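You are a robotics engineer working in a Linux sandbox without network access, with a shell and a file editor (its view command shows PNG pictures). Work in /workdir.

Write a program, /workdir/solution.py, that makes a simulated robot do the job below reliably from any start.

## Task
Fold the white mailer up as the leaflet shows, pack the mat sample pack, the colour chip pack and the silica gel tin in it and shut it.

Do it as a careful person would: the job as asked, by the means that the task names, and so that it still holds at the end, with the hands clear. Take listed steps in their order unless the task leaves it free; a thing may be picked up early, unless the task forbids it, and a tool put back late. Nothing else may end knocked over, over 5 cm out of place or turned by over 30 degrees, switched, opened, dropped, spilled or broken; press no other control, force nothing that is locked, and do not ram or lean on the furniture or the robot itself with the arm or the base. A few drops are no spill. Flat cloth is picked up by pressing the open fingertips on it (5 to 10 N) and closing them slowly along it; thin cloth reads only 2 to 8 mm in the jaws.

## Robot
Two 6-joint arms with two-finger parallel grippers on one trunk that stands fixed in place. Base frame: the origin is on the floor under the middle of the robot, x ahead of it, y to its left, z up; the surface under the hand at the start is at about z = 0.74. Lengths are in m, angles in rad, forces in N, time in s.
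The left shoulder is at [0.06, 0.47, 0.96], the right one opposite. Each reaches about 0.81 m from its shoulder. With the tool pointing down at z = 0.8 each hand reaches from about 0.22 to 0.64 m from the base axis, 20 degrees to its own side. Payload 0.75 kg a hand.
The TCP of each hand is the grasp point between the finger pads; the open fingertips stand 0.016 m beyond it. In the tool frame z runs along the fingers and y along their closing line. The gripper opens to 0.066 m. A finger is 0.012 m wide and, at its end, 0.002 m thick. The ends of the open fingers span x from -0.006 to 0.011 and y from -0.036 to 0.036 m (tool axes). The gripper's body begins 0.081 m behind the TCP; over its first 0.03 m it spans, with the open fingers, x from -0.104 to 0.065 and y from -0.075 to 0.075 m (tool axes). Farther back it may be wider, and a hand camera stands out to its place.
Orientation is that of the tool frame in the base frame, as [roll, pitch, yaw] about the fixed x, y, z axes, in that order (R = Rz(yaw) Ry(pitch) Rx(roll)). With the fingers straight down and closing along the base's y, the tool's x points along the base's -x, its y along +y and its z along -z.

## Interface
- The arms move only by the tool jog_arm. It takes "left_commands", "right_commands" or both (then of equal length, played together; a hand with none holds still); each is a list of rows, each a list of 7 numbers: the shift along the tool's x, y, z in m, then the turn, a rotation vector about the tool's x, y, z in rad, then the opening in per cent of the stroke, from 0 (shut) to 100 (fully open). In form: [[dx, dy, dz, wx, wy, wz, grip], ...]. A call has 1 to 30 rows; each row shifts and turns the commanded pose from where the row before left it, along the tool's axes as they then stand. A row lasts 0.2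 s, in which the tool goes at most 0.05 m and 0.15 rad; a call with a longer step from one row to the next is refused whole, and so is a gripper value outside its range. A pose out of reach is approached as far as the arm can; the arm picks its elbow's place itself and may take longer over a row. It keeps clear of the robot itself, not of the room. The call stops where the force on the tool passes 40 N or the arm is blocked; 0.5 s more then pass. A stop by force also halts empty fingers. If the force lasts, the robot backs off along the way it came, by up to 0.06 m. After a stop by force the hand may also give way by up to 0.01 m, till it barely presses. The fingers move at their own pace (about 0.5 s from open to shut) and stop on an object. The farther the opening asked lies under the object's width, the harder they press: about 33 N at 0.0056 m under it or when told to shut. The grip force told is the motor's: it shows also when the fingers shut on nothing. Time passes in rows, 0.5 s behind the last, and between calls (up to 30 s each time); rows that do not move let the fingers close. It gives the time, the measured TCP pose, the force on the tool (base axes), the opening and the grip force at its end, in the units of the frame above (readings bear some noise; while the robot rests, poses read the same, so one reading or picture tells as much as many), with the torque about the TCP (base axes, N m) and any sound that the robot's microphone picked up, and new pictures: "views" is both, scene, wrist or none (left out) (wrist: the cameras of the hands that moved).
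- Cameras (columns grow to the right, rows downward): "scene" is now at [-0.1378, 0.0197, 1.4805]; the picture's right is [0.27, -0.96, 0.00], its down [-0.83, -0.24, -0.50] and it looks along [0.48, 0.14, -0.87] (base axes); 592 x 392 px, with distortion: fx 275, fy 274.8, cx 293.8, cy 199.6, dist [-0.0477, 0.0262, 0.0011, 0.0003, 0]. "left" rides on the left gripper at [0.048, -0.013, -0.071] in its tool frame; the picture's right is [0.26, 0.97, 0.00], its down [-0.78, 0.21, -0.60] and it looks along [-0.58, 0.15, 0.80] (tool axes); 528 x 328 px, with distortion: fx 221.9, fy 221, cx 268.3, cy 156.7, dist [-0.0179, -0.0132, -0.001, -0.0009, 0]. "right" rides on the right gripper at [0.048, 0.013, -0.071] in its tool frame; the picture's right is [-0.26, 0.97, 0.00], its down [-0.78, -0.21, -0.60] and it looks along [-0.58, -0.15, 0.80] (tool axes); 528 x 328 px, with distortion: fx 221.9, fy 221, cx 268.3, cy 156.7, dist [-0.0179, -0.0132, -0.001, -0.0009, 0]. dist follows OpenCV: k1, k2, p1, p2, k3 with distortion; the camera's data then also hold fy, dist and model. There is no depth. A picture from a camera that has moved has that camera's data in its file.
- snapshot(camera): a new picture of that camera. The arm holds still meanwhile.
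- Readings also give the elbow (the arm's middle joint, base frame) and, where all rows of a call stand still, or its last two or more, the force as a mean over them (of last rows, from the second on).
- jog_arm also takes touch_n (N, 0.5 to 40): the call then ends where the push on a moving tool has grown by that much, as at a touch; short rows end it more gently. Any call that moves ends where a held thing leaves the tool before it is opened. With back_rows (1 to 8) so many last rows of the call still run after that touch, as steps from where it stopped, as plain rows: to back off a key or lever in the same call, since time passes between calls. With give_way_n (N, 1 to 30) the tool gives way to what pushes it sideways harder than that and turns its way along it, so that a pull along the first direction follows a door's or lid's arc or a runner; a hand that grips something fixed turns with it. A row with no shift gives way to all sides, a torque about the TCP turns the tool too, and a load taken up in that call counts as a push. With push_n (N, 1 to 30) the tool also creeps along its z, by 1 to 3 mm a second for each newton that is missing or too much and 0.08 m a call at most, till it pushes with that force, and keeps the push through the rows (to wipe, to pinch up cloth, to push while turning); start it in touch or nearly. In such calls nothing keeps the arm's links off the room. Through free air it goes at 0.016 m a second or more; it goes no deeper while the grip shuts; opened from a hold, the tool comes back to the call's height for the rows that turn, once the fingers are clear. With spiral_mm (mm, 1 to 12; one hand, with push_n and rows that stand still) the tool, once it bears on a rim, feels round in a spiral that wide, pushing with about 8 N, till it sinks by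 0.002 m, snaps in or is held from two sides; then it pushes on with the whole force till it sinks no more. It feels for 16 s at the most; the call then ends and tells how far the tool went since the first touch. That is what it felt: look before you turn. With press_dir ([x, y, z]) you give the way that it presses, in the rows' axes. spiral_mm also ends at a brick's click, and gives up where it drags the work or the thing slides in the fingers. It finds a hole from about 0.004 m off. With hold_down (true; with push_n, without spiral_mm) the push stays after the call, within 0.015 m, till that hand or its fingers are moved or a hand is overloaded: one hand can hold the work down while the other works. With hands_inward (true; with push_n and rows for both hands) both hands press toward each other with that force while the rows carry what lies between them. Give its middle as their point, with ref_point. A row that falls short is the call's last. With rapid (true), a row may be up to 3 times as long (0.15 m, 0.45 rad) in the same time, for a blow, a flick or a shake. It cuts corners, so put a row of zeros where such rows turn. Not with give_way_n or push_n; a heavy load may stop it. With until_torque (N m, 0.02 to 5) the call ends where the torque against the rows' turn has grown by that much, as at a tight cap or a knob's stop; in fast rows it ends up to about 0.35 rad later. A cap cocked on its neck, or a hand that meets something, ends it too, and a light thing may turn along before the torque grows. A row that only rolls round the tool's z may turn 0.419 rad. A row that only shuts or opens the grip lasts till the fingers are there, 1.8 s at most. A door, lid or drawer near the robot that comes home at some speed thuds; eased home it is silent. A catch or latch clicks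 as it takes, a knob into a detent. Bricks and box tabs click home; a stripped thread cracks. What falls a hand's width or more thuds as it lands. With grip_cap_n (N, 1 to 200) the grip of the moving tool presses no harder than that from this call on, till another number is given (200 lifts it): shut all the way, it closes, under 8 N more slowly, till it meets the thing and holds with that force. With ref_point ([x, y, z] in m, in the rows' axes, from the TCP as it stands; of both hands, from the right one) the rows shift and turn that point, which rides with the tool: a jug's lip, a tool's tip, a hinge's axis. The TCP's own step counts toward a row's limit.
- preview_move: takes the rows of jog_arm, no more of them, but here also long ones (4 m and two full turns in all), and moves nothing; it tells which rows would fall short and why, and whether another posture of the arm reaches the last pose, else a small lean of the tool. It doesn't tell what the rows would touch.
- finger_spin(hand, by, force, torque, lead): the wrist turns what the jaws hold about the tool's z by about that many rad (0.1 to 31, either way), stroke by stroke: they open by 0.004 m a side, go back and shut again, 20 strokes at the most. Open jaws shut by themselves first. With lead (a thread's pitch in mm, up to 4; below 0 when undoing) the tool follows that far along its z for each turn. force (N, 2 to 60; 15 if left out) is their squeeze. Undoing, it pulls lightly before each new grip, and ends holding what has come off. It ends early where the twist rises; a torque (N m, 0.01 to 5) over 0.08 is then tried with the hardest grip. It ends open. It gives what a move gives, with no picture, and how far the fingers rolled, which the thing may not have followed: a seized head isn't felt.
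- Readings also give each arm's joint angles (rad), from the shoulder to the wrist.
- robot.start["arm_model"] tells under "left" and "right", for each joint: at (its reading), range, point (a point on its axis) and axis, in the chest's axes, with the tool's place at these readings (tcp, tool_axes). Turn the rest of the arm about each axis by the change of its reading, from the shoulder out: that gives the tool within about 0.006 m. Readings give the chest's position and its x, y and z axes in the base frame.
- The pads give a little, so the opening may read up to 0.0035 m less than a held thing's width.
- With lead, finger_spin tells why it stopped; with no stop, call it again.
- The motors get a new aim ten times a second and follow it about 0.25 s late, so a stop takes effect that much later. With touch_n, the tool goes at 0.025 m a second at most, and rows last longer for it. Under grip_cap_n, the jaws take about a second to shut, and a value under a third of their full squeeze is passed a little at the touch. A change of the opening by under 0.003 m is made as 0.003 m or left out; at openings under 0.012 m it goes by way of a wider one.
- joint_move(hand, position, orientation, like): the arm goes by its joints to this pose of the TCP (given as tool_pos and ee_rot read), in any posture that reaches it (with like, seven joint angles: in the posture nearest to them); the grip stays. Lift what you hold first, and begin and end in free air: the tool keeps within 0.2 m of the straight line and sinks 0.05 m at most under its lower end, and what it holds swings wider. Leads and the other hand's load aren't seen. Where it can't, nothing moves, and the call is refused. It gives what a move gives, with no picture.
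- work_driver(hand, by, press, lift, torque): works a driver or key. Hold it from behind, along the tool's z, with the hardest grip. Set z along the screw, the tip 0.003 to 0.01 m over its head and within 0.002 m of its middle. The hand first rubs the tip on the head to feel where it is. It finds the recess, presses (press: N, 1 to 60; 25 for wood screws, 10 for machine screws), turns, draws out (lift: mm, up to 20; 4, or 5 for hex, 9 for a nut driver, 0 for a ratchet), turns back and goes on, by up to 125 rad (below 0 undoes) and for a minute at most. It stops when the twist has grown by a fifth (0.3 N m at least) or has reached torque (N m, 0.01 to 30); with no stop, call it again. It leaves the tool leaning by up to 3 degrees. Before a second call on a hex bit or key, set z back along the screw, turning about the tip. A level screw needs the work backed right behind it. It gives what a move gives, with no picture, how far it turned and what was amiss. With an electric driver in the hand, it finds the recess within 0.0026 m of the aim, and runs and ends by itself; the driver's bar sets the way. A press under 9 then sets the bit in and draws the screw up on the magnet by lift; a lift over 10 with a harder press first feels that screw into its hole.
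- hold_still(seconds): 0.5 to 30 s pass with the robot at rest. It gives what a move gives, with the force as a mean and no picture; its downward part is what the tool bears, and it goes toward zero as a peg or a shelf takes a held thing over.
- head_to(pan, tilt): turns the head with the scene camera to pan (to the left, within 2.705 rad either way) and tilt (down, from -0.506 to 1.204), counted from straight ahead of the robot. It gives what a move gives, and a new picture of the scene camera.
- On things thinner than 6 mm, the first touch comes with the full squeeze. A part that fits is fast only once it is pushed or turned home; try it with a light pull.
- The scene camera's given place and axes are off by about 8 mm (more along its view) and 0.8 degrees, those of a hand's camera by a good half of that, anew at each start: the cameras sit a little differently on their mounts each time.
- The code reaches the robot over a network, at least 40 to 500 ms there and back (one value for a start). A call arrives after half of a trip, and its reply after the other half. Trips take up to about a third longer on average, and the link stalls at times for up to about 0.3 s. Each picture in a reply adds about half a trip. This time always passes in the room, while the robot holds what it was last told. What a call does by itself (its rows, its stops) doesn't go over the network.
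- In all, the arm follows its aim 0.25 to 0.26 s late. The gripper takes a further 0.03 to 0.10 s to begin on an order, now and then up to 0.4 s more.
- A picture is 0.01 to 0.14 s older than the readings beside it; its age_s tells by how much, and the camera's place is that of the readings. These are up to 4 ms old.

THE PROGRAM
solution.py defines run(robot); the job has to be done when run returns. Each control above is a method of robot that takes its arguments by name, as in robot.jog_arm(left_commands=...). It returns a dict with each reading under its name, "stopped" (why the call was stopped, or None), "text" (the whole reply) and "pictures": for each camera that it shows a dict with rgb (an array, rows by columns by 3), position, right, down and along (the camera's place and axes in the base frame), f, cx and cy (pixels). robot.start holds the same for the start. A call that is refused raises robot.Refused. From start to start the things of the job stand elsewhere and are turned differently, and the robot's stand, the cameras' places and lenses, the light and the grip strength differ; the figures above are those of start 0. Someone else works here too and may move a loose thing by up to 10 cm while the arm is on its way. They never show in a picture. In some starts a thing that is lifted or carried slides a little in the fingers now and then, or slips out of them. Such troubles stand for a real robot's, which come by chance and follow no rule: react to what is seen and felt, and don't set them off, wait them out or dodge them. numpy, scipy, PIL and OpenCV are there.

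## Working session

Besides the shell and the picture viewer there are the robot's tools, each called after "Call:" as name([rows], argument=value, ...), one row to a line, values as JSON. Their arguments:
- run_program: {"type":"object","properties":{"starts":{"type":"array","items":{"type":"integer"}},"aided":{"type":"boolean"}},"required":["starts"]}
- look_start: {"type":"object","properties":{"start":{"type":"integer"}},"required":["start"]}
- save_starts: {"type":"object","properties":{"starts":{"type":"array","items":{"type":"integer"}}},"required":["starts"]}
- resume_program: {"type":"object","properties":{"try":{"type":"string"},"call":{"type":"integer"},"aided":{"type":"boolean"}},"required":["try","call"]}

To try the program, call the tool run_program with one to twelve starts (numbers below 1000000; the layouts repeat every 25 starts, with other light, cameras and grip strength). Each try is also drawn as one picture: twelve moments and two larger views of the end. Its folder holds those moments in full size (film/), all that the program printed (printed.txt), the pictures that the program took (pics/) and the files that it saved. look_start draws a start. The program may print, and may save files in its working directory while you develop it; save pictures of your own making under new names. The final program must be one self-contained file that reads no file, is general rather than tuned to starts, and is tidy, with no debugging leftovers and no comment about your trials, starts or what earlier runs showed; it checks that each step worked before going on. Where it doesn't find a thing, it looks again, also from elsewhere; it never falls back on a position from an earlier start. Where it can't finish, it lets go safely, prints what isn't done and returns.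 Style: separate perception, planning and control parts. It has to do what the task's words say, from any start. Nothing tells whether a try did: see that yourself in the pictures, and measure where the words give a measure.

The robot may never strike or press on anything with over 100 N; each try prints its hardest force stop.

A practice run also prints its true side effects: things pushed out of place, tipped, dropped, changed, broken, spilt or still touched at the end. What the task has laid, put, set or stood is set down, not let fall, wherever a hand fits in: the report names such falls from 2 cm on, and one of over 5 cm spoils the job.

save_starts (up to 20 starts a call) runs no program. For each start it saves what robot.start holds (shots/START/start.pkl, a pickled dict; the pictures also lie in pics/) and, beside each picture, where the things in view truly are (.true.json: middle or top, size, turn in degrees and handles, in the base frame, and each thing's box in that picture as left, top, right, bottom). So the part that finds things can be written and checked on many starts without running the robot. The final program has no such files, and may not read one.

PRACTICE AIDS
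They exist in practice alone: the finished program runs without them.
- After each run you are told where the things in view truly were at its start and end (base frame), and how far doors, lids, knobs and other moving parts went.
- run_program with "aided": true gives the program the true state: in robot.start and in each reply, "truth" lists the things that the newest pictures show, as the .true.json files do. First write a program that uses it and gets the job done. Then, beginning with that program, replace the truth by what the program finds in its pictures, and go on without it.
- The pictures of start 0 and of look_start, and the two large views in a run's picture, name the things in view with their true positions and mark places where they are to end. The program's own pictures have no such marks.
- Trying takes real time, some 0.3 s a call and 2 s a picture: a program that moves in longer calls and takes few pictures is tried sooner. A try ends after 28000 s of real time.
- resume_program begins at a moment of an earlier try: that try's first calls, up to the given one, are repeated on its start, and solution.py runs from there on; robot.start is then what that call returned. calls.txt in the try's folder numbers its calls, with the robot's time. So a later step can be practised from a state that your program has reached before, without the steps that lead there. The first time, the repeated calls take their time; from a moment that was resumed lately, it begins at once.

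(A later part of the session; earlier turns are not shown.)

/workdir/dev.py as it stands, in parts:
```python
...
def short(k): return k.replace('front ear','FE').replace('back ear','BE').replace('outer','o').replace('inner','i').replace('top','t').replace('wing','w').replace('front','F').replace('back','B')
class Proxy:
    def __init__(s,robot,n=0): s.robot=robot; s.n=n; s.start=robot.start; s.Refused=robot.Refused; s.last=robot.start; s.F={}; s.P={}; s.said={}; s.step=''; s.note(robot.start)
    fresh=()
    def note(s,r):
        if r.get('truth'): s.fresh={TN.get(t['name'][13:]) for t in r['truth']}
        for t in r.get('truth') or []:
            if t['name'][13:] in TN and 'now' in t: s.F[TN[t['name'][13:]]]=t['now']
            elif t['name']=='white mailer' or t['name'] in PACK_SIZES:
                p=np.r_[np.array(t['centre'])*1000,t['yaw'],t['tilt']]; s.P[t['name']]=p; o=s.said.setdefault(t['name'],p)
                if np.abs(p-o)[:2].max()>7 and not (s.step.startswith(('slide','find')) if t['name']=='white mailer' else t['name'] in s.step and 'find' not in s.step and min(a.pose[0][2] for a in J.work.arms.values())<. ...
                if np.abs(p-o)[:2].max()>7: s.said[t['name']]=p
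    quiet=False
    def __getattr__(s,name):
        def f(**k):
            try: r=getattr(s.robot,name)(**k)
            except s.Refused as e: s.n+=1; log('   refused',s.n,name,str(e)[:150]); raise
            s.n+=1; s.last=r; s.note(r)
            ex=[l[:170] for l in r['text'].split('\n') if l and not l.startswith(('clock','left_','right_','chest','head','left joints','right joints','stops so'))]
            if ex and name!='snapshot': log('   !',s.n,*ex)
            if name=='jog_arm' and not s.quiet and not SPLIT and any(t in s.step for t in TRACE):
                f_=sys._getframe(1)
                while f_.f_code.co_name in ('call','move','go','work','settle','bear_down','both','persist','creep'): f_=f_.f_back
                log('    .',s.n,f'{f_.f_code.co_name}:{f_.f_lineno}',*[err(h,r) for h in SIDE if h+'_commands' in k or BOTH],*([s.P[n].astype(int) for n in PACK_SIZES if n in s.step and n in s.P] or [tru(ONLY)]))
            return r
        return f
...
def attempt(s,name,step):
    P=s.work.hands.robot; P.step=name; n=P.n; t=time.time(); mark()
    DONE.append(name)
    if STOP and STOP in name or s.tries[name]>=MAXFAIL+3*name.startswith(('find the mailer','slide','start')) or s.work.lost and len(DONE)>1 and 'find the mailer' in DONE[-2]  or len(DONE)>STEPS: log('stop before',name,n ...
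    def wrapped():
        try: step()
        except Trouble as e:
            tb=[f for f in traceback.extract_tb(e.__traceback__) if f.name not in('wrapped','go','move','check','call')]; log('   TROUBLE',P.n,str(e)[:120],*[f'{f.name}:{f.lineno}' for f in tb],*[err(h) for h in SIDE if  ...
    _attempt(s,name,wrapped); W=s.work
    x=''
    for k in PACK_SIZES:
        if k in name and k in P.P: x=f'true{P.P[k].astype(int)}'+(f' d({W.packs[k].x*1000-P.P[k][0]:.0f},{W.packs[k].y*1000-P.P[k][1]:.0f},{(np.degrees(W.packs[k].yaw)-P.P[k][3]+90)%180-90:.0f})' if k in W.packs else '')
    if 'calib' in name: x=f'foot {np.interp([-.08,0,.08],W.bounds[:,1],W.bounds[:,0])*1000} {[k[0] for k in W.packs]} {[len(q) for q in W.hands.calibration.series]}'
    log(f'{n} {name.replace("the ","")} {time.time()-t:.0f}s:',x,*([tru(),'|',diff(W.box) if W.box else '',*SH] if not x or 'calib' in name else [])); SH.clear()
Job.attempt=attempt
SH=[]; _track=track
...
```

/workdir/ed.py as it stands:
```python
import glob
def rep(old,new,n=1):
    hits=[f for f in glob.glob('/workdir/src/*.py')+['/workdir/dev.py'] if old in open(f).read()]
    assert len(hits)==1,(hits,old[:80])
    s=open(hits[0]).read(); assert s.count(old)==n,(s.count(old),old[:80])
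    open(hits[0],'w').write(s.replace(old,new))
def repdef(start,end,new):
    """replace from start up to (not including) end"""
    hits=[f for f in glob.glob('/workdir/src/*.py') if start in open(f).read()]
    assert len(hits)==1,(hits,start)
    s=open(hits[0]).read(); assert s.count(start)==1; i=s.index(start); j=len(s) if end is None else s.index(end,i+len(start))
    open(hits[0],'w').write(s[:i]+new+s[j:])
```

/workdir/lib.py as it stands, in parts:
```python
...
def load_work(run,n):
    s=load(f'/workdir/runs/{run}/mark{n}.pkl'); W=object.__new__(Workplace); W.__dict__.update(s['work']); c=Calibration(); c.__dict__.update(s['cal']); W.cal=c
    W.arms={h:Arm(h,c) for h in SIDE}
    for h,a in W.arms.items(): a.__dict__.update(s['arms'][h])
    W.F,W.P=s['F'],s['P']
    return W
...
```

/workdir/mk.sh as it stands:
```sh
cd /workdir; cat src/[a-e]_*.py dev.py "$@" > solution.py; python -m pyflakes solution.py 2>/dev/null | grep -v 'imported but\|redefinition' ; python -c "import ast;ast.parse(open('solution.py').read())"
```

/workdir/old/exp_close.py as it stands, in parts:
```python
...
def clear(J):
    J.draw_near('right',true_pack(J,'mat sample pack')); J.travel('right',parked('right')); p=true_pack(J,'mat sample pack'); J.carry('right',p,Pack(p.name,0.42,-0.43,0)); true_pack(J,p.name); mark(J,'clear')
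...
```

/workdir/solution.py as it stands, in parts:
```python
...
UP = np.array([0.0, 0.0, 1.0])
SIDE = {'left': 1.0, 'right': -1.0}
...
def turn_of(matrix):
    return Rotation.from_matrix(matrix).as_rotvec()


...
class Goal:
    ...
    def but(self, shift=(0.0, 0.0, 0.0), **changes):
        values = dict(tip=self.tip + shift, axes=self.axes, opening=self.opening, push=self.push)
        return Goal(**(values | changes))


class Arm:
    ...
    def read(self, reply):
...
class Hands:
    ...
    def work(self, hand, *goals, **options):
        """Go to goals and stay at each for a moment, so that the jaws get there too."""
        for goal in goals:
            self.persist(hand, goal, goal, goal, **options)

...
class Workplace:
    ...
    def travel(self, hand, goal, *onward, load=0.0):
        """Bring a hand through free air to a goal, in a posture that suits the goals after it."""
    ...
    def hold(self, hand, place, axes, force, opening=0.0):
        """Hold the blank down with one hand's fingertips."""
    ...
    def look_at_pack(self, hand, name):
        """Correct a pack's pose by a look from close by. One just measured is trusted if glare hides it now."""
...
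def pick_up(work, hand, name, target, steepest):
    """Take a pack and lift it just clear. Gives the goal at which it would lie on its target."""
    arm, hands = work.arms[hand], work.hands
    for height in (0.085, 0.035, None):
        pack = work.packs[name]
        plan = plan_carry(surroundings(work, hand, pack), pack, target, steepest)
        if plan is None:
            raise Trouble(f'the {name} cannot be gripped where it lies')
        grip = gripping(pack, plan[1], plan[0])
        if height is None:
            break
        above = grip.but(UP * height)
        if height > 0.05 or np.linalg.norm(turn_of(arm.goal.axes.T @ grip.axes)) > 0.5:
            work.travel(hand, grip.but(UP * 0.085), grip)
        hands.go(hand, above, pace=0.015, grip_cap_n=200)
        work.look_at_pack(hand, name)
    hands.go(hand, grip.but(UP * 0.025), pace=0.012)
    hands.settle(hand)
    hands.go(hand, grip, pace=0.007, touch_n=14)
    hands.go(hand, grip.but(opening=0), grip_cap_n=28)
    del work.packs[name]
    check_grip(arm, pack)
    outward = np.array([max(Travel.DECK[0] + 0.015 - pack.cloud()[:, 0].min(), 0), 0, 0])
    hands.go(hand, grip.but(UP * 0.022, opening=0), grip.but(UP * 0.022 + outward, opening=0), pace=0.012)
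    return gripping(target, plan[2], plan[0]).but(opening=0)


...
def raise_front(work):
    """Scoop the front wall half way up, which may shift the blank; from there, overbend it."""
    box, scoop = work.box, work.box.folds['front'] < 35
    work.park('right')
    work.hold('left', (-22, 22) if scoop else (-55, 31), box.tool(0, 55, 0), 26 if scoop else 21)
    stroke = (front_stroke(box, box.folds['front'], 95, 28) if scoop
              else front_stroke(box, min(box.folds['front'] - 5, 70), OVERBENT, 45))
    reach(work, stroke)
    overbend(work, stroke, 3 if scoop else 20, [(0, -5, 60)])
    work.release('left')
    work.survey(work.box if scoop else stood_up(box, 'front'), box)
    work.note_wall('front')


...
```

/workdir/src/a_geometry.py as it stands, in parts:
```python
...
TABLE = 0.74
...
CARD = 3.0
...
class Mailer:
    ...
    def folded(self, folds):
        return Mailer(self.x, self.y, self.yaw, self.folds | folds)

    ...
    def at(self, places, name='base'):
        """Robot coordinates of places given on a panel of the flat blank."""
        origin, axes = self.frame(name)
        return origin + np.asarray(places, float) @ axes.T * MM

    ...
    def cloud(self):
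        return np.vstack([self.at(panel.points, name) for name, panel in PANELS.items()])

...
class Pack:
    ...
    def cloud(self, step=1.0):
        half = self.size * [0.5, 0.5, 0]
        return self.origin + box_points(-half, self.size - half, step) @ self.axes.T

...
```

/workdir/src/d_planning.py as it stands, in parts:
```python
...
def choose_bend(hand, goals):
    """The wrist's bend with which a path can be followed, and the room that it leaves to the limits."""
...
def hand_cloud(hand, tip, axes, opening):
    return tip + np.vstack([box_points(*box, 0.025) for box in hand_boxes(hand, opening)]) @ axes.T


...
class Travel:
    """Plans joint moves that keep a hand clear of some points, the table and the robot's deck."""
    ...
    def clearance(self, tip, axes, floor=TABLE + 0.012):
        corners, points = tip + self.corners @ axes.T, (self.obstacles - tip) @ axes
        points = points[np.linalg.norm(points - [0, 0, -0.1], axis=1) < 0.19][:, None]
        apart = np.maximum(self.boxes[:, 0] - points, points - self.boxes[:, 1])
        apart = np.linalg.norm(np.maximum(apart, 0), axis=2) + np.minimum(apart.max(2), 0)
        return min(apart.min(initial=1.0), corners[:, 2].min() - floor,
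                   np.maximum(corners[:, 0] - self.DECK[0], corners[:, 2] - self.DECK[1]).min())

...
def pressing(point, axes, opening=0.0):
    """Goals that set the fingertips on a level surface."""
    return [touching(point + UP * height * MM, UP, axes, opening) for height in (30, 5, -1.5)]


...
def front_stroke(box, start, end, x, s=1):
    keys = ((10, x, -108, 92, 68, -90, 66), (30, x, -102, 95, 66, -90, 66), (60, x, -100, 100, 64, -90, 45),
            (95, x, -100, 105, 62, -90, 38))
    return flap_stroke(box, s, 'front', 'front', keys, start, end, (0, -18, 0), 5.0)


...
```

```bash
cd /workdir && cat src/d_planning.py
```

```text
# ======================================================================================
# Planning
# ======================================================================================

def parked(hand):
    return Goal([0.27, 0.42 * SIDE[hand], 0.98], pointing(-25 * SIDE[hand], 85))


def choose_bend(hand, goals):
    """The wrist's bend with which a path can be followed, and the room that it leaves to the limits."""
    steps = goals[:1] + [between(a, b, share) for a, b in zip(goals, goals[1:]) for share in spaced(
        0, 1, 1 / max(1, np.linalg.norm(b.tip - a.tip) / 0.02, np.linalg.norm(turn_of(a.axes.T @ b.axes)) / 0.08))]
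    best = (1, -1.0)
    for bend in (1, -1):
        qs = [posture(hand, step.tip, step.axes, bend) for step in steps]
        if all(q is not None for q in qs) and np.abs(np.diff(qs, axis=0)).max(initial=0) < 0.9:
            qs = np.array(qs)
            room = min(np.min(qs - Q_MIN), np.min(Q_MAX - qs), np.abs(qs[:, 4]).min())
            best = max(best, (bend, room if bend > 0 else 0.15 * room), key=lambda option: option[1])
    return best


def hand_cloud(hand, tip, axes, opening):
    return tip + np.vstack([box_points(*box, 0.025) for box in hand_boxes(hand, opening)]) @ axes.T


LEAN = 0.25         # the leaflet leans back by at least this part of the height


def leaflet_cloud(bounds):
    return np.array([[x + LEAN * height, y, TABLE + height]
                     for x, y in bounds[::2] if x < 0.85 for height in np.arange(0, 0.28, 0.03)]).reshape(-1, 3)


class Travel:
    """Plans joint moves that keep a hand clear of some points, the table and the robot's deck."""

    MARGIN = 0.03
    DECK = (0.215, 0.835)         # the deck ends at this x, and this is its top

    def __init__(self, hand, opening, obstacles, load=0.0):
        self.hand, self.obstacles, self.boxes = hand, obstacles, hand_boxes(hand, opening)
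        if load:
            self.boxes = np.vstack([self.boxes, [[(-load, -0.03, -0.012), (load, 0.03, 0.008)]]])
        self.corners = np.vstack([box_points(*box, 1.0) for box in self.boxes])

    def clearance(self, tip, axes, floor=TABLE + 0.012):
        corners, points = tip + self.corners @ axes.T, (self.obstacles - tip) @ axes
        points = points[np.linalg.norm(points - [0, 0, -0.1], axis=1) < 0.19][:, None]
        apart = np.maximum(self.boxes[:, 0] - points, points - self.boxes[:, 1])
        apart = np.linalg.norm(np.maximum(apart, 0), axis=2) + np.minimum(apart.max(2), 0)
        return min(apart.min(initial=1.0), corners[:, 2].min() - floor,
                   np.maximum(corners[:, 0] - self.DECK[0], corners[:, 2] - self.DECK[1]).min())

    def risk(self, start, end):
        """The cost of one move between two postures: one, and more for coming close or swinging wide."""
        shares = np.r_[0, spaced(0, 1, 0.09 / max(np.abs(end - start)[:3].max() * 2, np.abs(end - start).max(), 0.3))]
        poses = [forward(self.hand, start + share * (end - start)) for share in shares]
        places = np.array([place for place, _ in poses])
        astray = np.linalg.norm(places - places[0] - shares[:, None] * (places[-1] - places[0]), axis=1).max()
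        if astray > 0.17 or places[:, 2].min() < min(places[0, 2], places[-1, 2]) - 0.04:
            return 1e4
        gaps = np.array([self.clearance(place + axes @ TIP, axes) for place, axes in poses])
        wanted = np.clip(min(gaps[0], gaps[-1]) - 0.002, 0.015, self.MARGIN)
        return 1 + np.sum(np.maximum(wanted - gaps, 0) ** 2) / (5 * MM) ** 2

    def around(self, goal, bend):
        """Stations near a goal, farther from the work, each with its posture and the risk between the two."""
        side, home = SIDE[self.hand], posture(self.hand, goal.tip, goal.axes, bend)
        stations = []
        for shift in ((0, 0, 0.07), (0, 0.08 * side, 0.05), (-0.02, 0.03 * side, 0.15), (-0.04, 0.14 * side, 0.14),
                      (-0.08, 0.08 * side, 0.22)):
            station = goal.but(shift)
            q = posture(self.hand, station.tip, station.axes, bend)
            if home is not None and q is not None:
                stations.append(([(station, bend)], q, self.risk(home, q)))
        return stations

    def plan(self, joints, goal, bend, detour=False):
        """Goals with their wrist bends that lead from a posture to a goal; with detour, by the parking place."""
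        end, rest = posture(self.hand, goal.tip, goal.axes, bend), parked(self.hand)
        if end is None:
            raise Trouble(f'the {self.hand} hand does not reach {np.round(goal.tip, 3)}')
        if not detour and self.risk(joints, end) < 1.5:
            return [(goal, bend)]
        place, axes = forward(self.hand, joints)
        exits = [([], joints, 0.0)] + self.around(Goal(place + axes @ TIP, axes), np.copysign(1, joints[4]))
        entries = [([], end, 0.0)] + self.around(goal, bend)
        middle = posture(self.hand, rest.tip, rest.axes)
        out, into = (min([(risk + self.risk(q, middle), legs) for legs, q, risk in stations], key=lambda o: o[0])
                     for stations in (exits, entries))
        best = (out[0] + into[0], out[1] + [(rest, 1)] + into[1])
        for (first, start, risk), (last, stop, more) in [(a, b) for a in exits for b in entries if not detour]:
            if risk + more + 1 < best[0]:
                best = min(best, (risk + more + self.risk(start, stop), first + last), key=lambda option: option[0])
        return best[1] + [(goal, bend)]


def viewpoint(hand, target, swing, elevation, roll, distance):
    """A goal from which the hand's camera looks at a target, or as near to it as is in reach."""
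    side = SIDE[hand]
    axes = pointing(bearing(hand, target) + swing * side, elevation, roll * side)
    eye = target - distance * axes @ [-0.577, 0.153 * side, 0.802]
    tip = eye + axes @ (TIP - [0.048, -0.013 * side, -0.071])
    tip[2] = max(tip[2], TABLE + 0.09)
    for _ in range(20):
        q = posture(hand, tip, axes)
        if q is not None and q[2] > 0.45 and q[4] > 0.25:
            return Goal(tip, axes)
        tip[:2] += 0.015 * unit(shoulder(hand)[:2] - tip[:2])
    return None


def finger_ends(axes, opening, sides=(1, -1)):
    """Corners of the fingers' ends, from the point between them."""
    return np.array([[x * MM, side * (opening / 2 + y * MM), 0.0]
                     for side in sides for x in (-5.5, 5.5) for y in (0, 2.6)]) @ axes.T


def finger_toward(axes, direction):
    """The side of the finger that lies farther in a direction."""
    return np.sign(axes[:, 1] @ direction)


def touching(point, normal, axes, opening=0.0, sides=(1, -1)):
    """A goal with the ends of these fingers on the surface through a point."""
    ends = finger_ends(axes, opening, sides)
    middle = ends.mean(0)
    return Goal(point - middle - normal * np.min((ends - middle) @ normal), axes, opening)


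def pressing(point, axes, opening=0.0):
    """Goals that set the fingertips on a level surface."""
    return [touching(point + UP * height * MM, UP, axes, opening) for height in (30, 5, -1.5)]


# ------------------------------------------------------------------------- working a crease

MARK, HAND_AT = {1: '+', -1: '-'}, {1: 'right', -1: 'left'}
STARTED = 10                    # the fold from which a fingertip gets under a flap
PROPPED = 24                    # the back wall's fold from which the lid is clear of the table
OVERBENT = 151                  # the fold from which a wall springs back to upright
CREASE_STRENGTH = 1.15          # N m for each metre of crease while it gives
CREASE_LENGTH = {'front': 189, 'back': 189, 'lid': 175, 'tuck': 165, 'front ear': 57, 'back ear': 57,
                 'wing': 92, 'outer': 107, 'top': 99, 'inner': 99}


def crease_torque(name):
    return CREASE_STRENGTH * CREASE_LENGTH[name.rstrip('+-')] * MM


def resting(fold):
    """The fold to which a crease springs back after it was held there."""
    return 0.595 * fold


def outer_normal(shape, name):
    return -shape.frame(name)[1][:, 2]


def push_on(shape, name, point, crease):
    """The force square on a panel's outer face that makes a crease give."""
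    inward = -outer_normal(shape, name)
    panel = PANELS[crease]
    lever = np.cross(point - shape.at(panel.pivot, crease), inward) @ shape.frame(crease)[1] @ panel.axis
    return inward * crease_torque(crease) / max(lever, 0.025)


def on_face(shape, name, place, axes, opening=0.0, sides=(1, -1)):
    """A goal with fingertips behind a place on a panel's outer face, and the fingers just touching the panel."""
    normal = outer_normal(shape, name)
    goal = touching(shape.at([*place, 0], name), normal, axes, opening, sides)
    rim = (shape.at(np.c_[RIMS[name][0], np.zeros(len(RIMS[name][0]))], name) - goal.tip) @ axes / MM
    gap, half = 0.0, opening / 2 / MM
    for side in sides:
        faces = np.array([[0, 0, 1], [0, 0, -1], [-1, 0, 0.34], [1, 0, 0.21], [0, side, 0.41], [0, -side, -0.085]])
        depths = [0, 97, 5.5, 5.5, half + 2.6, -half] - rim @ faces.T
        rates = faces @ (normal @ axes) + 1e-9
        leaving = np.min(np.where(rates < 0, -depths / rates, np.inf), 1)
        entering = np.max(np.where(rates > 0, -depths / rates, -np.inf), 1)
        gap = np.max(leaving[entering < leaving], initial=gap)
    return goal.but(normal * gap * MM)


def pinching(foot, outward, upright, tilt, span):
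    """A goal with one fingertip at foot and the other that far outward, raised by tilt degrees."""
    axes = turn(np.cross(outward, UP) * np.radians(tilt)) @ upright
    return Goal(foot + axes[:, 1] * finger_toward(axes, outward) * span / 2, axes, span)


def blend(*keys, step=7.0):
    """Rows of numbers that lead through the key rows, their first number in small steps."""
    keys = np.array(keys, float)
    return np.vstack([keys[:1]] + [a + share * (b - a) for a, b in zip(keys, keys[1:])
                                   for share in spaced(0, 1, step / max(abs(b[0] - a[0]), 1e-6))[:, None]])


def sided(box, s, azimuth, elevation, roll, lean=0.0):
    """Tool axes for work on the + side, or their mirror image for the - side, leaning away from the lid."""
    return turn(box.axes[:, 0] * np.radians(lean)) @ box.tool(90 + s * (azimuth - 90), elevation, s * roll)


class Stroke:
    """A fingertip's way while it bends a crease: goals with the folds that they are to bring about."""

    def __init__(self, hand, crease, away):
        self.hand, self.crease, self.away = hand, crease, away
        self.folds, self.goals = [], []

    def add(self, shape, name, goal, crease=None, squeeze=0.0):
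        """Append a goal; its push grows over the first degrees to what makes the crease give."""
        self.folds.append(shape.folds[self.crease])
        share = min(1.0, (self.folds[-1] - self.folds[0]) / 25)
        if name in ('front', 'back'):       # folded this far, a wall has to bend its ears back as well
            share += np.interp(self.folds[-1], (134, 144), (0, 2))
        along = shape.frame(name)[1] @ PANELS[name].outward
        self.goals.append(goal.but(push=0.85 * share * push_on(shape, name, goal.tip, crease or self.crease)
                                   - squeeze * along))

    def way_in(self):
        first = self.goals[0].but(push=np.zeros(3))
        return [first.but(self.away + UP * 0.07), first.but(self.away + UP * 0.015), first.but(self.away), first]

    def way_back(self):
        """Back along the way until the flap has sprung back."""
        rest = resting(self.folds[-1])
        return [goal.but(push=goal.push * np.clip((fold - rest) / (self.folds[-1] - rest), 0, 1))
                for fold, goal in zip(self.folds[::-1], self.goals[::-1]) if fold > rest - 22][1::2]


def stretch(keys, start, end, step=7.0):
    """Rows for folds from start to end, the other numbers read off between the key rows."""
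    keys, folds = np.array(keys, float), np.r_[start, spaced(start, end, step)]
    return np.column_stack([folds] + [np.interp(folds, keys[:, 0], column) for column in keys.T[1:]])


def flap_stroke(box, s, crease, name, keys, start, end, away, squeeze=0.0):
    """Bend a crease by the outer face of a panel, with the finger that lies on that side.

    Each key row gives a fold, the place on the panel, the tool's azimuth, elevation and roll, and the opening.
    """
    stroke = Stroke(HAND_AT[s], crease, box.axes @ np.multiply(away, [s, 1, 1]) * MM)
    for fold, x, y, azimuth, elevation, roll, opening in stretch(keys, start, end):
        shape, axes = box.folded({crease: fold}), sided(box, s, azimuth, elevation, roll)
        side = finger_toward(axes, outer_normal(shape, name))
        goal = on_face(shape, name, (s * x, y), axes, opening * MM, [side] if opening else (1, -1))
        stroke.add(shape, name, goal, crease, squeeze * np.clip((55 - fold) / 20, 0, 1))
    return stroke


def front_stroke(box, start, end, x, s=1):
    keys = ((10, x, -108, 92, 68, -90, 66), (30, x, -102, 95, 66, -90, 66), (60, x, -100, 100, 64, -90, 45),
            (95, x, -100, 105, 62, -90, 38))
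    return flap_stroke(box, s, 'front', 'front', keys, start, end, (0, -18, 0), 5.0)


def back_stroke(box, start, end, s=1):
    """Raise the back wall by the lid, with the fingers astride its wing."""
    keys = ((9, 72, 178, 165, 30, 70, 66), (20, 72, 178, 170, 24, 60, 66), (35, 72, 178, 180, 18, 58, 66),
            (50, 72, 178, 188, 16, 45, 66), (75, 68, 180, 200, 26, 20, 66), (100, 60, 182, 205, 34, 5, 66),
            (149, 60, 182, 205, 36, 0, 66))
    return flap_stroke(box, s, 'back', 'lid', keys, start, end, (85, 0, 0))


def back_press(box, start):
    """Lay the back wall over by the lid, which is too weak a lever for more; then slide down onto it and press."""
    keys = ((66, 78, 168, 185, 20, 90), (85, 72, 170, 195, 27, 90), (128, 64, 168, 205, 48, 80),
            (135, 60, 104, 205, 55, 75))
    stroke = Stroke('right', 'back', box.axes @ [0.045, 0.018, 0])
    for fold, x, y, *tool in stretch(keys, start, OVERBENT, 3.5):
        shape, name = box.folded({'back': fold}), 'lid' if y > PANELS['lid'].pivot[1] else 'back'
        stroke.add(shape, name, on_face(shape, name, (x, y), box.tool(*tool)), 'back')
        if fold > 128:
            stroke.goals[-1].push = -UP * 1.75 * np.linalg.norm(stroke.goals[-1].push)
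    return stroke


def ear_stroke(box, wall, s):
    """Turn an ear in. The front one is pushed low down, or its wall would lean in and jam it on the side flap."""
    name = wall + ' ear' + MARK[s]
    keys = {'front': ((0, 132, -65, 164, 44, 0, 0), (45, 132, -67, 166, 45, 0, 0), (100, 130, -76, 166, 45, 0, 0)),
            'back': ((0, 132, 74, 182, 41, -125, 0), (60, 130, 76, 168, 45, -100, 0),
                     (140, 130, 76, 166, 39, -100, 0))}[wall]
    return flap_stroke(box, s, name, name, keys, min(box.folds[name], 60) - 12, 142, (30, 5 * np.sign(keys[0][2]), 0))


def side_names(s):
    return [name + MARK[s] for name in ('outer', 'top', 'inner')]


def raising_stroke(box, s):
    """Scoop a side wall up with the outer finger."""
    outer, top, inner = side_names(s)
    stroke, bent = Stroke(HAND_AT[s], outer, box.axes @ [0.02 * s, 0, 0]), box.folds[inner]
    for _, *folds, depth, elevation, roll, lean, opening in blend(
            (0, 0, 0, bent, 0.4 * bent, 67, -70, 2, 60), (25, 12, 6, max(bent, 27), 14, 66, -72, 6, 60),
            (100, 90, 8, 29, 22, 65, -78, 10, 50)):
        shape, axes = box.folded(dict(zip((outer, top, inner), folds))), sided(box, s, 180, elevation, roll, lean)
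        goal = on_face(shape, inner, ((224.7 - depth) * s, 0), axes, opening * MM,
                       [finger_toward(axes, s * box.axes[:, 0])])
        stroke.add(shape, inner, goal, outer, 3.5 * np.clip(2 - folds[0] / 15, 0, 1))
    return stroke


def rolling_stroke(box, s):
    """Push a raised side wall over and down with the inner finger, while the outer one backs it.

    The finger starts close to the narrow top panel, so that its crease gives before the inner wall's.
    """
    names, outward = side_names(s), s * box.axes[:, 0]
    rest = [box.folds[name] for name in names]
    stroke = Stroke(HAND_AT[s], names[0], 0.02 * outer_normal(box, names[2]))
    for _, *folds, reach, elevation, roll, slack, force in blend(
            (0, *rest, 11, 68, -48, 25, 0), (40, 89, rest[1] + 3, rest[2] + 4, 8, 65, -68, 15, 2),
            (65, 91, 25, 32, 7, 65, -76, 10, 12), (125, 90, 90, 40, 8, 68, -84, 5, 11),
            (150, 90, 90, 58, 28, 79, -90, 4, 4), (170, 90, 86, 75, 42, 91, -90, 4, 2)):
        shape = box.folded(dict(zip(names, np.maximum(folds, rest))))
        axes = sided(box, s, 180, elevation, roll, 12)
        side = finger_toward(axes, -outward)
        pusher = on_face(shape, names[2], ((166.2 + reach) * s, 0), axes, 0.0, [side]).tip
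        across, normal = -side * axes[:, 1], outer_normal(shape, names[0])
        room = (shape.at([130 * s, 0, 0], names[0]) - pusher) @ normal + slack * MM
        opening = np.clip(room / max(across @ normal, 0.1), 0.013, STROKE)
        stroke.add(shape, names[2], Goal(pusher + across * opening / 2, axes, opening), names[2])
        push = -force * outer_normal(shape, names[2])
        stroke.goals[-1].push = push - outward * max(push @ outward, 0)
    return stroke


def holding(shape, name, place, heading, flip, opening=0.0, tilt=0.0):
    """A goal with the fingertips on both faces of a panel, pointing along it; heading is counted from its X."""
    frame = shape.frame(name)[1] @ rot_z(np.radians(heading)) @ rot_y(np.radians(tilt))
    axes = np.column_stack([flip * frame[:, 1], flip * frame[:, 2], frame[:, 0]])
    return Goal(shape.at([*place, CARD / 2], name), axes, opening)


# ------------------------------------------------------------------------ shutting the lid

def on_lid(box, fold, opening=0.0):
    """A grip on the lid, across its wing."""
    return holding(box.folded({'lid': fold}), 'lid', (74, 186), 180, 1, opening)


def on_wing(box, s, lid, wing, opening=0.0):
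    shape = box.folded({'lid': lid, 'wing+': wing, 'wing-': wing})
    return holding(shape, 'wing' + MARK[s], (112 * s, 184), -90 - 9 * s, s, opening, -3)


def on_tuck(box, lid, tuck, opening=0.0):
    return holding(box.folded({'lid': lid, 'tuck': tuck}), 'tuck', (68, 245), 192, -1, opening)


def tucked(box):
    """Whether the tuck flap's edge is down behind the front wall."""
    _, y, z = box.local(box.at([0, PANELS['tuck'].outline[:, 1].max(), 0], 'tuck'))
    return z < 52 and (y > -60 or box.folds['lid'] > 78)


def over_corner(shape, on_flap, hover, slack):
    """A goal with one fingertip on the tuck flap and the other on the lid, astride the crease between them."""
    crease, slant = PANELS['tuck'].pivot[1], np.radians(20)
    flap, lid = shape.at([10, crease + on_flap, -slack], 'tuck'), shape.at([10, crease - 24, -hover], 'lid')
    across = unit(flap - lid)
    square = np.cross(across, shape.axes[:, 0])
    square *= -np.sign(square[2])
    along = turn(-across * slant) @ square
    return Goal((flap + lid) / 2 - square * 5.5 * MM * np.sin(slant),
                np.column_stack([np.cross(across, along), across, along]), np.linalg.norm(flap - lid))


def shutting_goals(box):
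    """Curl the tuck flap in with one finger while the other brings the lid down, then guide it home."""
    lid, tuck, goals = box.folds['lid'], box.folds['tuck'], []
    for _, *folds, on_flap, hover, slack, inward, downward in blend(
            (0, lid, tuck, 38, 5, 0, 0, 0), (30, lid + 6, max(tuck, 80), 37, 4, 0, 3, 0),
            (55, max(lid + 7, 52), 105, 34, 1, 0, 5, 1), (66, max(lid + 8, 57), 117, 32, 0, 0, 5.5, 2),
            (76, 67, 114, 31, 0, 0, 5, 3), (80, 70, 105, 27, 0, 6, 2, 5), (84, 72, 103, 25, 0, 15, 0, 6),
            (100, 88, 92, 25, 0, 20, 0, 7), step=4):
        shape = box.folded(dict(zip(('lid', 'tuck'), folds)))
        push = -inward * outer_normal(shape, 'tuck') - downward * outer_normal(shape, 'lid')
        goals.append(over_corner(shape, on_flap, hover, slack).but(push=push))
    return goals


# ----------------------------------------------------------------------- carrying a pack

def gripping(pack, half_turns, lean):
    """A goal with the open fingertips beside a pack's long sides, leaning along its length."""
    axes = pointing(np.degrees(pack.yaw) + 180 * half_turns, 90 - lean)
    return Goal(pack.origin + UP * (6 + 5 * np.sin(np.radians(abs(lean)))) * MM, axes, STROKE)


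def grip_room(travel, goal):
    """The room that a grip leaves to the arm's limits; below zero if it cannot be taken."""
    bend, room = choose_bend(travel.hand, [goal.but(UP * 0.08), goal])
    if bend < 0 or min(travel.clearance(goal.tip + UP * height, goal.axes, 0) for height in (0, 0.04)) < 2 * MM:
        return -1.0
    return min(room, 0.35)


def plan_carry(travel, pack, target, steepest):
    """The lean and the half turns of grips on a pack and at its target: the most upright that leave room."""
    best, free = (0.02, None), Travel(travel.hand, STROKE, np.zeros((0, 3)))
    for lean in range(-steepest, steepest + 1, 10):
        rooms = [max((grip_room(around, gripping(place, half_turns, lean)), half_turns) for half_turns in (0, 1))
                 for around, place in ((travel, pack), (free, target))]
        merit = min(rooms[0][0], rooms[1][0]) * (1 - abs(lean) / 100)
        if merit > best[0]:
            best = (merit, (lean, rooms[0][1], rooms[1][1]))
    return best[1]


def plan_drag(travel, pack):
    """Goals that set the fingertips on a pack, and a shift that takes it toward easy reach; or None."""
    way = np.array([0.4, 0.36 * SIDE[travel.hand], TABLE]) - pack.origin
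    way *= min(1.0, 0.08 / np.linalg.norm(way))
    ahead = 0.5 / np.max(np.abs(unit(way) @ pack.axes) / pack.size)     # pressed near its leading edge, it would tip
    spot, best = pack.origin + UP * pack.size[2] + min(ahead - 0.028, 0.01) * unit(way), (0.02, None)
    for swing, elevation, roll in product(range(-150, 181, 30), (75, 60, 45), (0, 180)):
        path = pressing(spot, pointing(bearing(travel.hand, spot) + swing, elevation, roll))
        room = min(grip_room(travel, path[-1]), choose_bend(travel.hand, [*path, path[-1].but(way)])[1])
        best = max(best, (room * elevation / 75, (path, way)), key=lambda option: option[0])
    return best[1]


def work_area(poses):
    """Points that the packs have to keep clear of: where the blank passes, and where the hands go low."""
    low = np.vstack([box_points((0.27, -0.28), (0.68, 0.28), 0.015), box_points((0.48, -0.32), (0.68, -0.28), 0.015)])
    return np.vstack([np.c_[low, np.full(len(low), TABLE)]] + [pose.cloud() for pose in poses])


def crowds(pack, other):
    """Whether a pack leaves no room for the other, or for the fingers that will grip it."""
    fingers = other.origin + box_points((-0.015, -0.05, 0), (0.015, 0.05, 0), 0.01) @ other.axes.T
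    return pack.gap(np.vstack([other.cloud(0.01), fingers])) < 0.012


def parking_places(pack, hand, others, area):
    """Places for a pack beside the work, the handiest first."""
    places = [pack.placed(x, y * SIDE[hand], 0.0)
              for x, y in product(np.arange(0.31, 0.56, 0.03), (0.335, 0.37, 0.405, 0.44, 0.475))]
    places = [place for place in places if place.gap(area) > 0.02
              and not any(crowds(place, other) or crowds(other, place) for other in others)]
    handy = np.array([{MAT: 0.43, CHIPS: 0.34, TIN: 0.49}[pack.name], 0.37 * SIDE[hand], TABLE])
    return sorted(places, key=lambda place: np.linalg.norm(place.origin - handy))


# ------------------------------------------------------------------ sliding the flat blank

BENCH = Mailer(0.415, 0.0, -np.pi / 2)      # where the mailer is worked on: lid away from the robot
NEAREST = 0.365                             # no nearer than this can its front flap be pinched
BALANCE = np.array([0.0, 70.0, 0.0])        # the blank is turned about this place


def leaflet_gap(mailer, bounds):
    """How far the mailer can go ahead before it meets the leaflet."""
    x, y, z = mailer.cloud().T
    return np.min(np.interp(y, bounds[:, 1], bounds[:, 0]) + LEAN * (z - TABLE) - x)


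def kept_back(mailer, bounds, gap=15 * MM):
    """The mailer drawn toward the robot as far as it takes to stay clear of the leaflet."""
    return mailer.placed(mailer.x - max(gap - leaflet_gap(mailer, bounds), 0), mailer.y, mailer.yaw)


def bench_for(box, bounds, gap):
    """Where a mailer of this shape is to stand."""
    places = [kept_back(box.placed(BENCH.x, y, BENCH.yaw), bounds, gap) for y in (0.0, 0.025, -0.025)]
    place = next((place for place in places if place.x > NEAREST + 0.01), max(places, key=lambda place: place.x))
    return place.placed(max(place.x, NEAREST - 0.025 * (box.folds['front'] > STARTED)), place.y, place.yaw)


def slide_poses(box, target, bounds):
    """The mailer's poses on the way to a target. A long turn is made in front of the robot."""
    swing, start, end = wrap(target.yaw - box.yaw), box.at(BALANCE), target.at(BALANCE)
    poses = []
    for share in np.linspace(0, 1, 13 + int(abs(swing) * 4)):
        yaw, middle = box.yaw + share * swing, start + share * (end - start)
        poses.append(box.placed(*(middle - rot_z(yaw) @ BALANCE * MM)[:2], yaw))
    return poses[:1] + [kept_back(pose, bounds) for pose in poses[1:-1]] + poses[-1:]


def lies_flat(box, place):
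    """Whether fingertips at a place of the blank would bear on card that lies on the table."""
    flat = [PANELS[name] for name in PANELS if np.abs(box.face(name)[:, 2] - TABLE).max() < 7 * MM]
    probes = place[:2] + box_points((-7, -7), (7, 7), 14)
    return np.all(np.max([panel.depth(probes) for panel in flat], 0) > -0.5)


def plan_slide(poses):
    """A place on the blank for each hand's fingertips, their axes, and the poses as far as they take it."""
    def takes(hand, pose, place, axes):
        tip, standing = pose.at(place), pose.cloud()
        around = Travel(hand, 0.0, standing[standing[:, 2] > TABLE + 0.022])
        return tip[0] > 0.275 and posture(hand, tip, axes) is not None and around.clearance(tip, axes, 0) > 4 * MM

    best = (1, 0.0, None, None)
    for middle, radius, elevation in ((70, 98, 66), (35, 98, 66), (0, 115, 66), (0, 140, 56)):
        tools = {hand: pointing(-85 * SIDE[hand], elevation) for hand in SIDE}
        for angle in np.radians(np.arange(0, 360, 10)):
            arm = radius * np.array([np.cos(angle), np.sin(angle), 0])
            places = {hand: [0, middle, CARD] + SIDE[hand] * arm for hand in SIDE}
            count, squareness = 0, np.inf
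            for pose in poses if all(lies_flat(poses[0], place) for place in places.values()) else ():
                apart = (pose.axes @ arm)[1] / radius
                if apart < 0.76 or not all(takes(hand, pose, places[hand], tools[hand]) for hand in SIDE):
                    break
                count, squareness = count + 1, min(squareness, apart)
            merit = squareness + middle * 5e-4 - 0.1 * (elevation < 66)
            best = max(best, (count, merit, places, tools), key=lambda option: option[:2])
    if best[0] < 2:
        raise Trouble('the mailer lies out of reach')
    return best[2], best[3], poses[:best[0]]


def on_wall(box, s, height, opening=0.0):
    """A grip from above on a side wall that is locked."""
    return Goal(box.at([94 * s, -3, height]), sided(box, s, 180, 93, -90, 18), opening)
```

```bash
cd /workdir; sed -n '1056,1059p;1884,1887p' solution.py; grep -h -B2 -A2 "TROUBLE 225\|TROUBLE 318" runs/118_start79/log.txt runs/118_start98/log.txt | cut -c1-330; grep -c "left the tool" runs/118_*/log.txt | tr '\n' ' '
```

```text
                if slips:
                    self.go(OTHER[hand], hold)
                self.go(hand, *goals, **options)
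                return
        hands.go(hand, above, pace=0.015, grip_cap_n=200)
        work.look_at_pack(hand, name)
    hands.go(hand, grip.but(UP * 0.025), pace=0.012)
    hands.settle(hand)
170 prop back wall 48s:  [405,6,-87,t0] B=42 F=13 i+=16 i-=16 w+=7 | d(4,-3,0) w+:0 776/908
   ! 225 stopped in row 1 (left hand): the force on the tool passed its limit at 40 N (the readings are from after the stop); the commanded pose is now the measured one
   TROUBLE 225 a move ended early: stopped in row 1 (left hand): the force on the tool passed its limit at 40 N (the readings are from  raise_front:2158 overbend:2125 creep:2622 creep:1044 persist:1058 l e[0 0 0] F[0 2 4] o0.2 g1.0 r e[0 0 0] F[3 -2 0] o59.2 g0.6 [412,7,-85,t2] B=40 F=26 i+=16 i-=16 w+=7
210 raise front wall 15s:  [412,7,-85,t0] B=39 F=17 i+=16 i-=16 w+=7 | d(-3,-4,-2) w+:0
233 find mailer again 4s:  [412,7,-85,t0] B=39 F=17 i+=16 i-=16 w+=7 | d(4,-2,-0) w+:0 606/715
--
262 prop back wall 42s:  [408,5,-90,t0] B=41 F=13 i+=16 i-=16 w+=5 | d(4,-2,-0) w+:0 753/922
   ! 318 stopped in row 1 (left hand): the force on the tool passed its limit at 40 N (the readings are from after the stop); the commanded pose is now the measured one
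   TROUBLE 318 a move ended early: stopped in row 1 (left hand): the force on the tool passed its limit at 40 N (the readings are from  raise_front:2158 overbend:2125 creep:2622 creep:1044 persist:1058 l e[0 0 0] F[-1 1 4] o0.2 g0.9 r e[0 0 0] F[0 -1 0] o59.2 g0.6 [414,6,-89,t2] B=39 F=26 i+=16 i-=16 w+=5
302 raise front wall 15s:  [415,6,-89,t0] B=38 F=17 i+=16 i-=16 w+=5 | d(-3,-3,-1) w+:0
326 find mailer again 6s:  [415,6,-89,t0] B=38 F=17 i+=16 i-=16 w+=5 | d(3,-3,-0) w+:0 603/734
runs/118_start74/log.txt:0 runs/118_start75/log.txt:1 runs/118_start77/log.txt:0 runs/118_start79/log.txt:0 runs/118_start80/log.txt:0 runs/118_start81/log.txt:0 runs/118_start85/log.txt:1 runs/118_start89/log.txt:0 runs/118_start91/log.txt:2 runs/118_start93/log.txt:0 runs/118_start94/log.txt:3 runs/118_start98/log.txt:1 
```

```bash
cd /workdir && grep -h "lock \|raise front" runs/118_start74/log.txt runs/118_start75/log.txt runs/118_start91/log.txt | cut -c1-150; sed -n '/^def pointing/,/^def /p;/def tool/,/^    def /p;/^def hand_boxes/,/^def /p' src/a_geometry.py; cat > t13.py <<'E'
from lib import *
W=load_work('118_start79',210); box=W.box
for place,tool in (((-22,22),(0,55,0)),((-22,12),(0,55,0)),((-30,10),(0,55,0)),((-40,5),(0,55,0)),((-40,0),(0,55,0)),((-30,10),(0,50,0)),((-55,31),(0,55,0))):
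    g=pressing(box.at([*place,CARD]),box.tool(*tool))[-1]; cloud=hand_cloud('left',g.tip,g.axes,0)
    st=front_stroke(box,13,95,28); out=[]
    for go,f in list(zip(st.goals,st.folds))[::2]:
        T=Travel('right',go.opening,cloud); out.append(round(T.clearance(go.tip,go.axes,0)*1000))
    sh=box.folded({'front':95})
    print(place,tool,out,choose_bend('left',[g]),Travel('left',0,sh.cloud()[sh.cloud()[:,2]>TABLE+.012]).clearance(g.tip,g.axes,0)*1000)
E
python t13.py
```

```text
215 raise front wall 30s:  [413,4,-89,t0] B=40 F=51 i+=16 i-=16 w+=6 | d(-1,5,1) w+:0 561/658
251 raise front wall 39s:  [417,4,-86,t0] B=39 F=87 FE+=-12 FE-=-12 i+=16 i-=16 w+=6 | d(-0,5,1) w+:0 740/857
638 lock left side wall 46s:  [416,0,-88,t0] B=88 BE+=85 F=88 FE+=79 i+=16 w+=6 | d(-3,4,1) w+:0 i-:89 583/993
768 lock right side wall 51s:  [417,-1,-88,t0] B=89 F=89 lid=-34 w+=6 | d(-3,7,1) w+:0 i-:89 544/975
236 raise front wall 30s:  [417,5,-90,t0] B=42 F=47 i+=16 i-=17 w+=7 | d(-4,1,-0) w+:0 550/669
271 raise front wall 40s:  [420,5,-88,t0] B=41 F=87 FE+=-12 FE-=-12 i+=16 i-=17 w+=7 | d(-3,1,-0)  685/882
659 lock left side wall 49s:  [414,0,-91,t0] B=88 BE+=83 F=88 FE+=82 i+=15 w+=7 | d(-5,1,0) t-:91 i-:89 538/982
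789 lock right side wall 54s:  [415,5,-91,t0] B=89 F=89 lid=-36 w+=6 | d(-4,0,0) i-:89 506/923
326 raise front wall 35s:  [423,-2,-90,t0] B=39 F=47 i+=16 i-=16 w+=6 | d(-5,2,0) w+:0 551/678
361 raise front wall 47s:  [432,-1,-84,t0] B=39 F=82 i+=16 i-=16 w+=6 | d(-4,2,1) w+:0 661/809
401 raise front wall 42s:  [434,-1,-83,t0] B=39 F=87 FE+=-13 FE-=-13 i+=16 i-=16 w+=6 | d(-5,3,1) w+:0 679/789
802 lock left side wall 56s:  [415,-6,-92,t0] B=88 BE+=84 F=88 FE+=82 i+=16 w+=6 | d(-6,2,-0) w+:0 603/1015
931 lock right side wall 51s:  [420,-9,-92,t0] B=89 F=89 lid=-36 w+=6 | d(-5,2,-0) w+:0 i+:89 571/981
def pointing(azimuth, elevation, roll=0.0):
    """Tool axes, from degrees. Without roll the fingers close level and the camera hangs below."""
    azimuth, elevation, roll = np.radians([azimuth, elevation, roll])
    return rot_z(azimuth) @ rot_y(elevation) @ rot_x(roll) @ FLANGE


def bearing(hand, point):
def hand_boxes(hand, opening):
    """Lowest and highest corners of boxes round a hand, in its tool's axes and from its fingertips."""
    half, eye = opening / 2 / MM, -13 * SIDE[hand]
    return np.array([[(-14, -half - 14, -12), (16, half + 14, 16)], [(-29, -half - 27, -81), (25, half + 27, -12)],
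                     [(-30, -76, -104), (24, 76, -76)], [(24, eye - 14, -102), (65, eye + 14, -72)],
                     [(-112, -24, -135), (10, 24, -83)], [(-32, -32, -220), (32, 32, -132)]]) * MM - TIP


def box_points(low, high, step):
    def tool(self, azimuth, elevation, roll=0.0):
        """Tool axes with the azimuth counted from the mailer's X."""
        return self.axes @ pointing(azimuth, elevation, roll)


# ------------------------------------------------------------------------ the things to pack

MAT, CHIPS, TIN = 'mat sample pack', 'colour chip pack', 'silica gel tin'
PACK_SIZES = {MAT: (130, 55, 16), CHIPS: (100, 50, 16), TIN: (65, 40, 16)}


class Pack:
    """A box-shaped thing that lies flat, its underside at the height floor, its length along yaw."""

    def __init__(self, name, x, y, yaw, floor=TABLE):
(-22, 22) (0, 55, 0) [3, 12, 17, 21, 27, 21, 15] (1, np.float64(0.35940601228017044)) 7.323827533078492
(-22, 12) (0, 55, 0) [3, 12, 17, 21, 18, 13, 7] (1, np.float64(0.37716967525412204)) 7.323827533078493
(-30, 10) (0, 55, 0) [3, 12, 17, 21, 17, 13, 7] (1, np.float64(0.39468190988718743)) 7.963172170726008
(-40, 5) (0, 55, 0) [3, 12, 17, 19, 14, 11, 7] (1, np.float64(0.41992690123599763)) 8.247515077655565
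(-40, 0) (0, 55, 0) [3, 12, 15, 14, 10, 8, 6] (1, np.float64(0.4280926276244752)) 8.247515077655564
(-30, 10) (0, 50, 0) [3, 12, 17, 21, 19, 14, 9] (1, np.float64(0.39423037921897985)) 3.0761820758502902
(-55, 31) (0, 55, 0) [3, 12, 17, 21, 28, 34, 31] (1, np.float64(0.3993149924140291)) 9.855428129542657
```

```bash
cd /workdir && python - <<'E'
from ed import *
rep("work.hold('left', (-22, 22) if scoop else (-55, 31), box.tool(0, 55, 0), 26 if scoop else 21)","work.hold('left', (-30, 12) if scoop else (-55, 31), box.tool(0, 55, 0), 21)")
rep("""    for height in (0.085, 0.035, None):
        pack = work.packs[name]
""","""    for height in (0.085, 0.035, 0.025):
        pack = work.packs[name]
""")
rep("""        if height is None:
            break
        above = grip.but(UP * height)
        if height > 0.05 or np.linalg.norm(turn_of(arm.goal.axes.T @ grip.axes)) > 0.5:
            work.travel(hand, grip.but(UP * 0.085), grip)
        hands.go(hand, above, pace=0.015, grip_cap_n=200)
        work.look_at_pack(hand, name)
    hands.go(hand, grip.but(UP * 0.025), pace=0.012)
""","""        if height > 0.05 or np.linalg.norm(turn_of(arm.goal.axes.T @ grip.axes)) > 0.5:
            work.travel(hand, grip.but(UP * 0.085), grip)
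        hands.go(hand, grip.but(UP * height), pace=0.012, grip_cap_n=200)
        if height > 0.03:
            work.look_at_pack(hand, name)
""")
s=open('dev.py').read()
s=s.replace("            s.n+=1; s.last=r; s.note(r)\n","            s.n+=1; s.last=r; s.note(r)\n            if 'left_contact_force' in r: PEAK[:]=np.maximum(PEAK,[np.linalg.norm(r[h+'_contact_force']) for h in SIDE])\n")
s=s.replace("class Proxy:","PEAK=np.zeros(2)\nclass Proxy:")
s=s.replace("if not x or 'calib' in name else [])); SH.clear()","if not x or 'calib' in name else []),f'pk{PEAK[0]:.0f},{PEAK[1]:.0f}'); SH.clear(); PEAK[:]=0")
open('dev.py','w').write(s)
E
cat > exp.py <<'E'
STEPS=2; RESUME=[('118_start79',210),('118_start98',302),('118_start80',266),('118_start77',249)]
E
sh mk.sh exp.py; cp solution.py /dev/null
```

```text
(no output)
```

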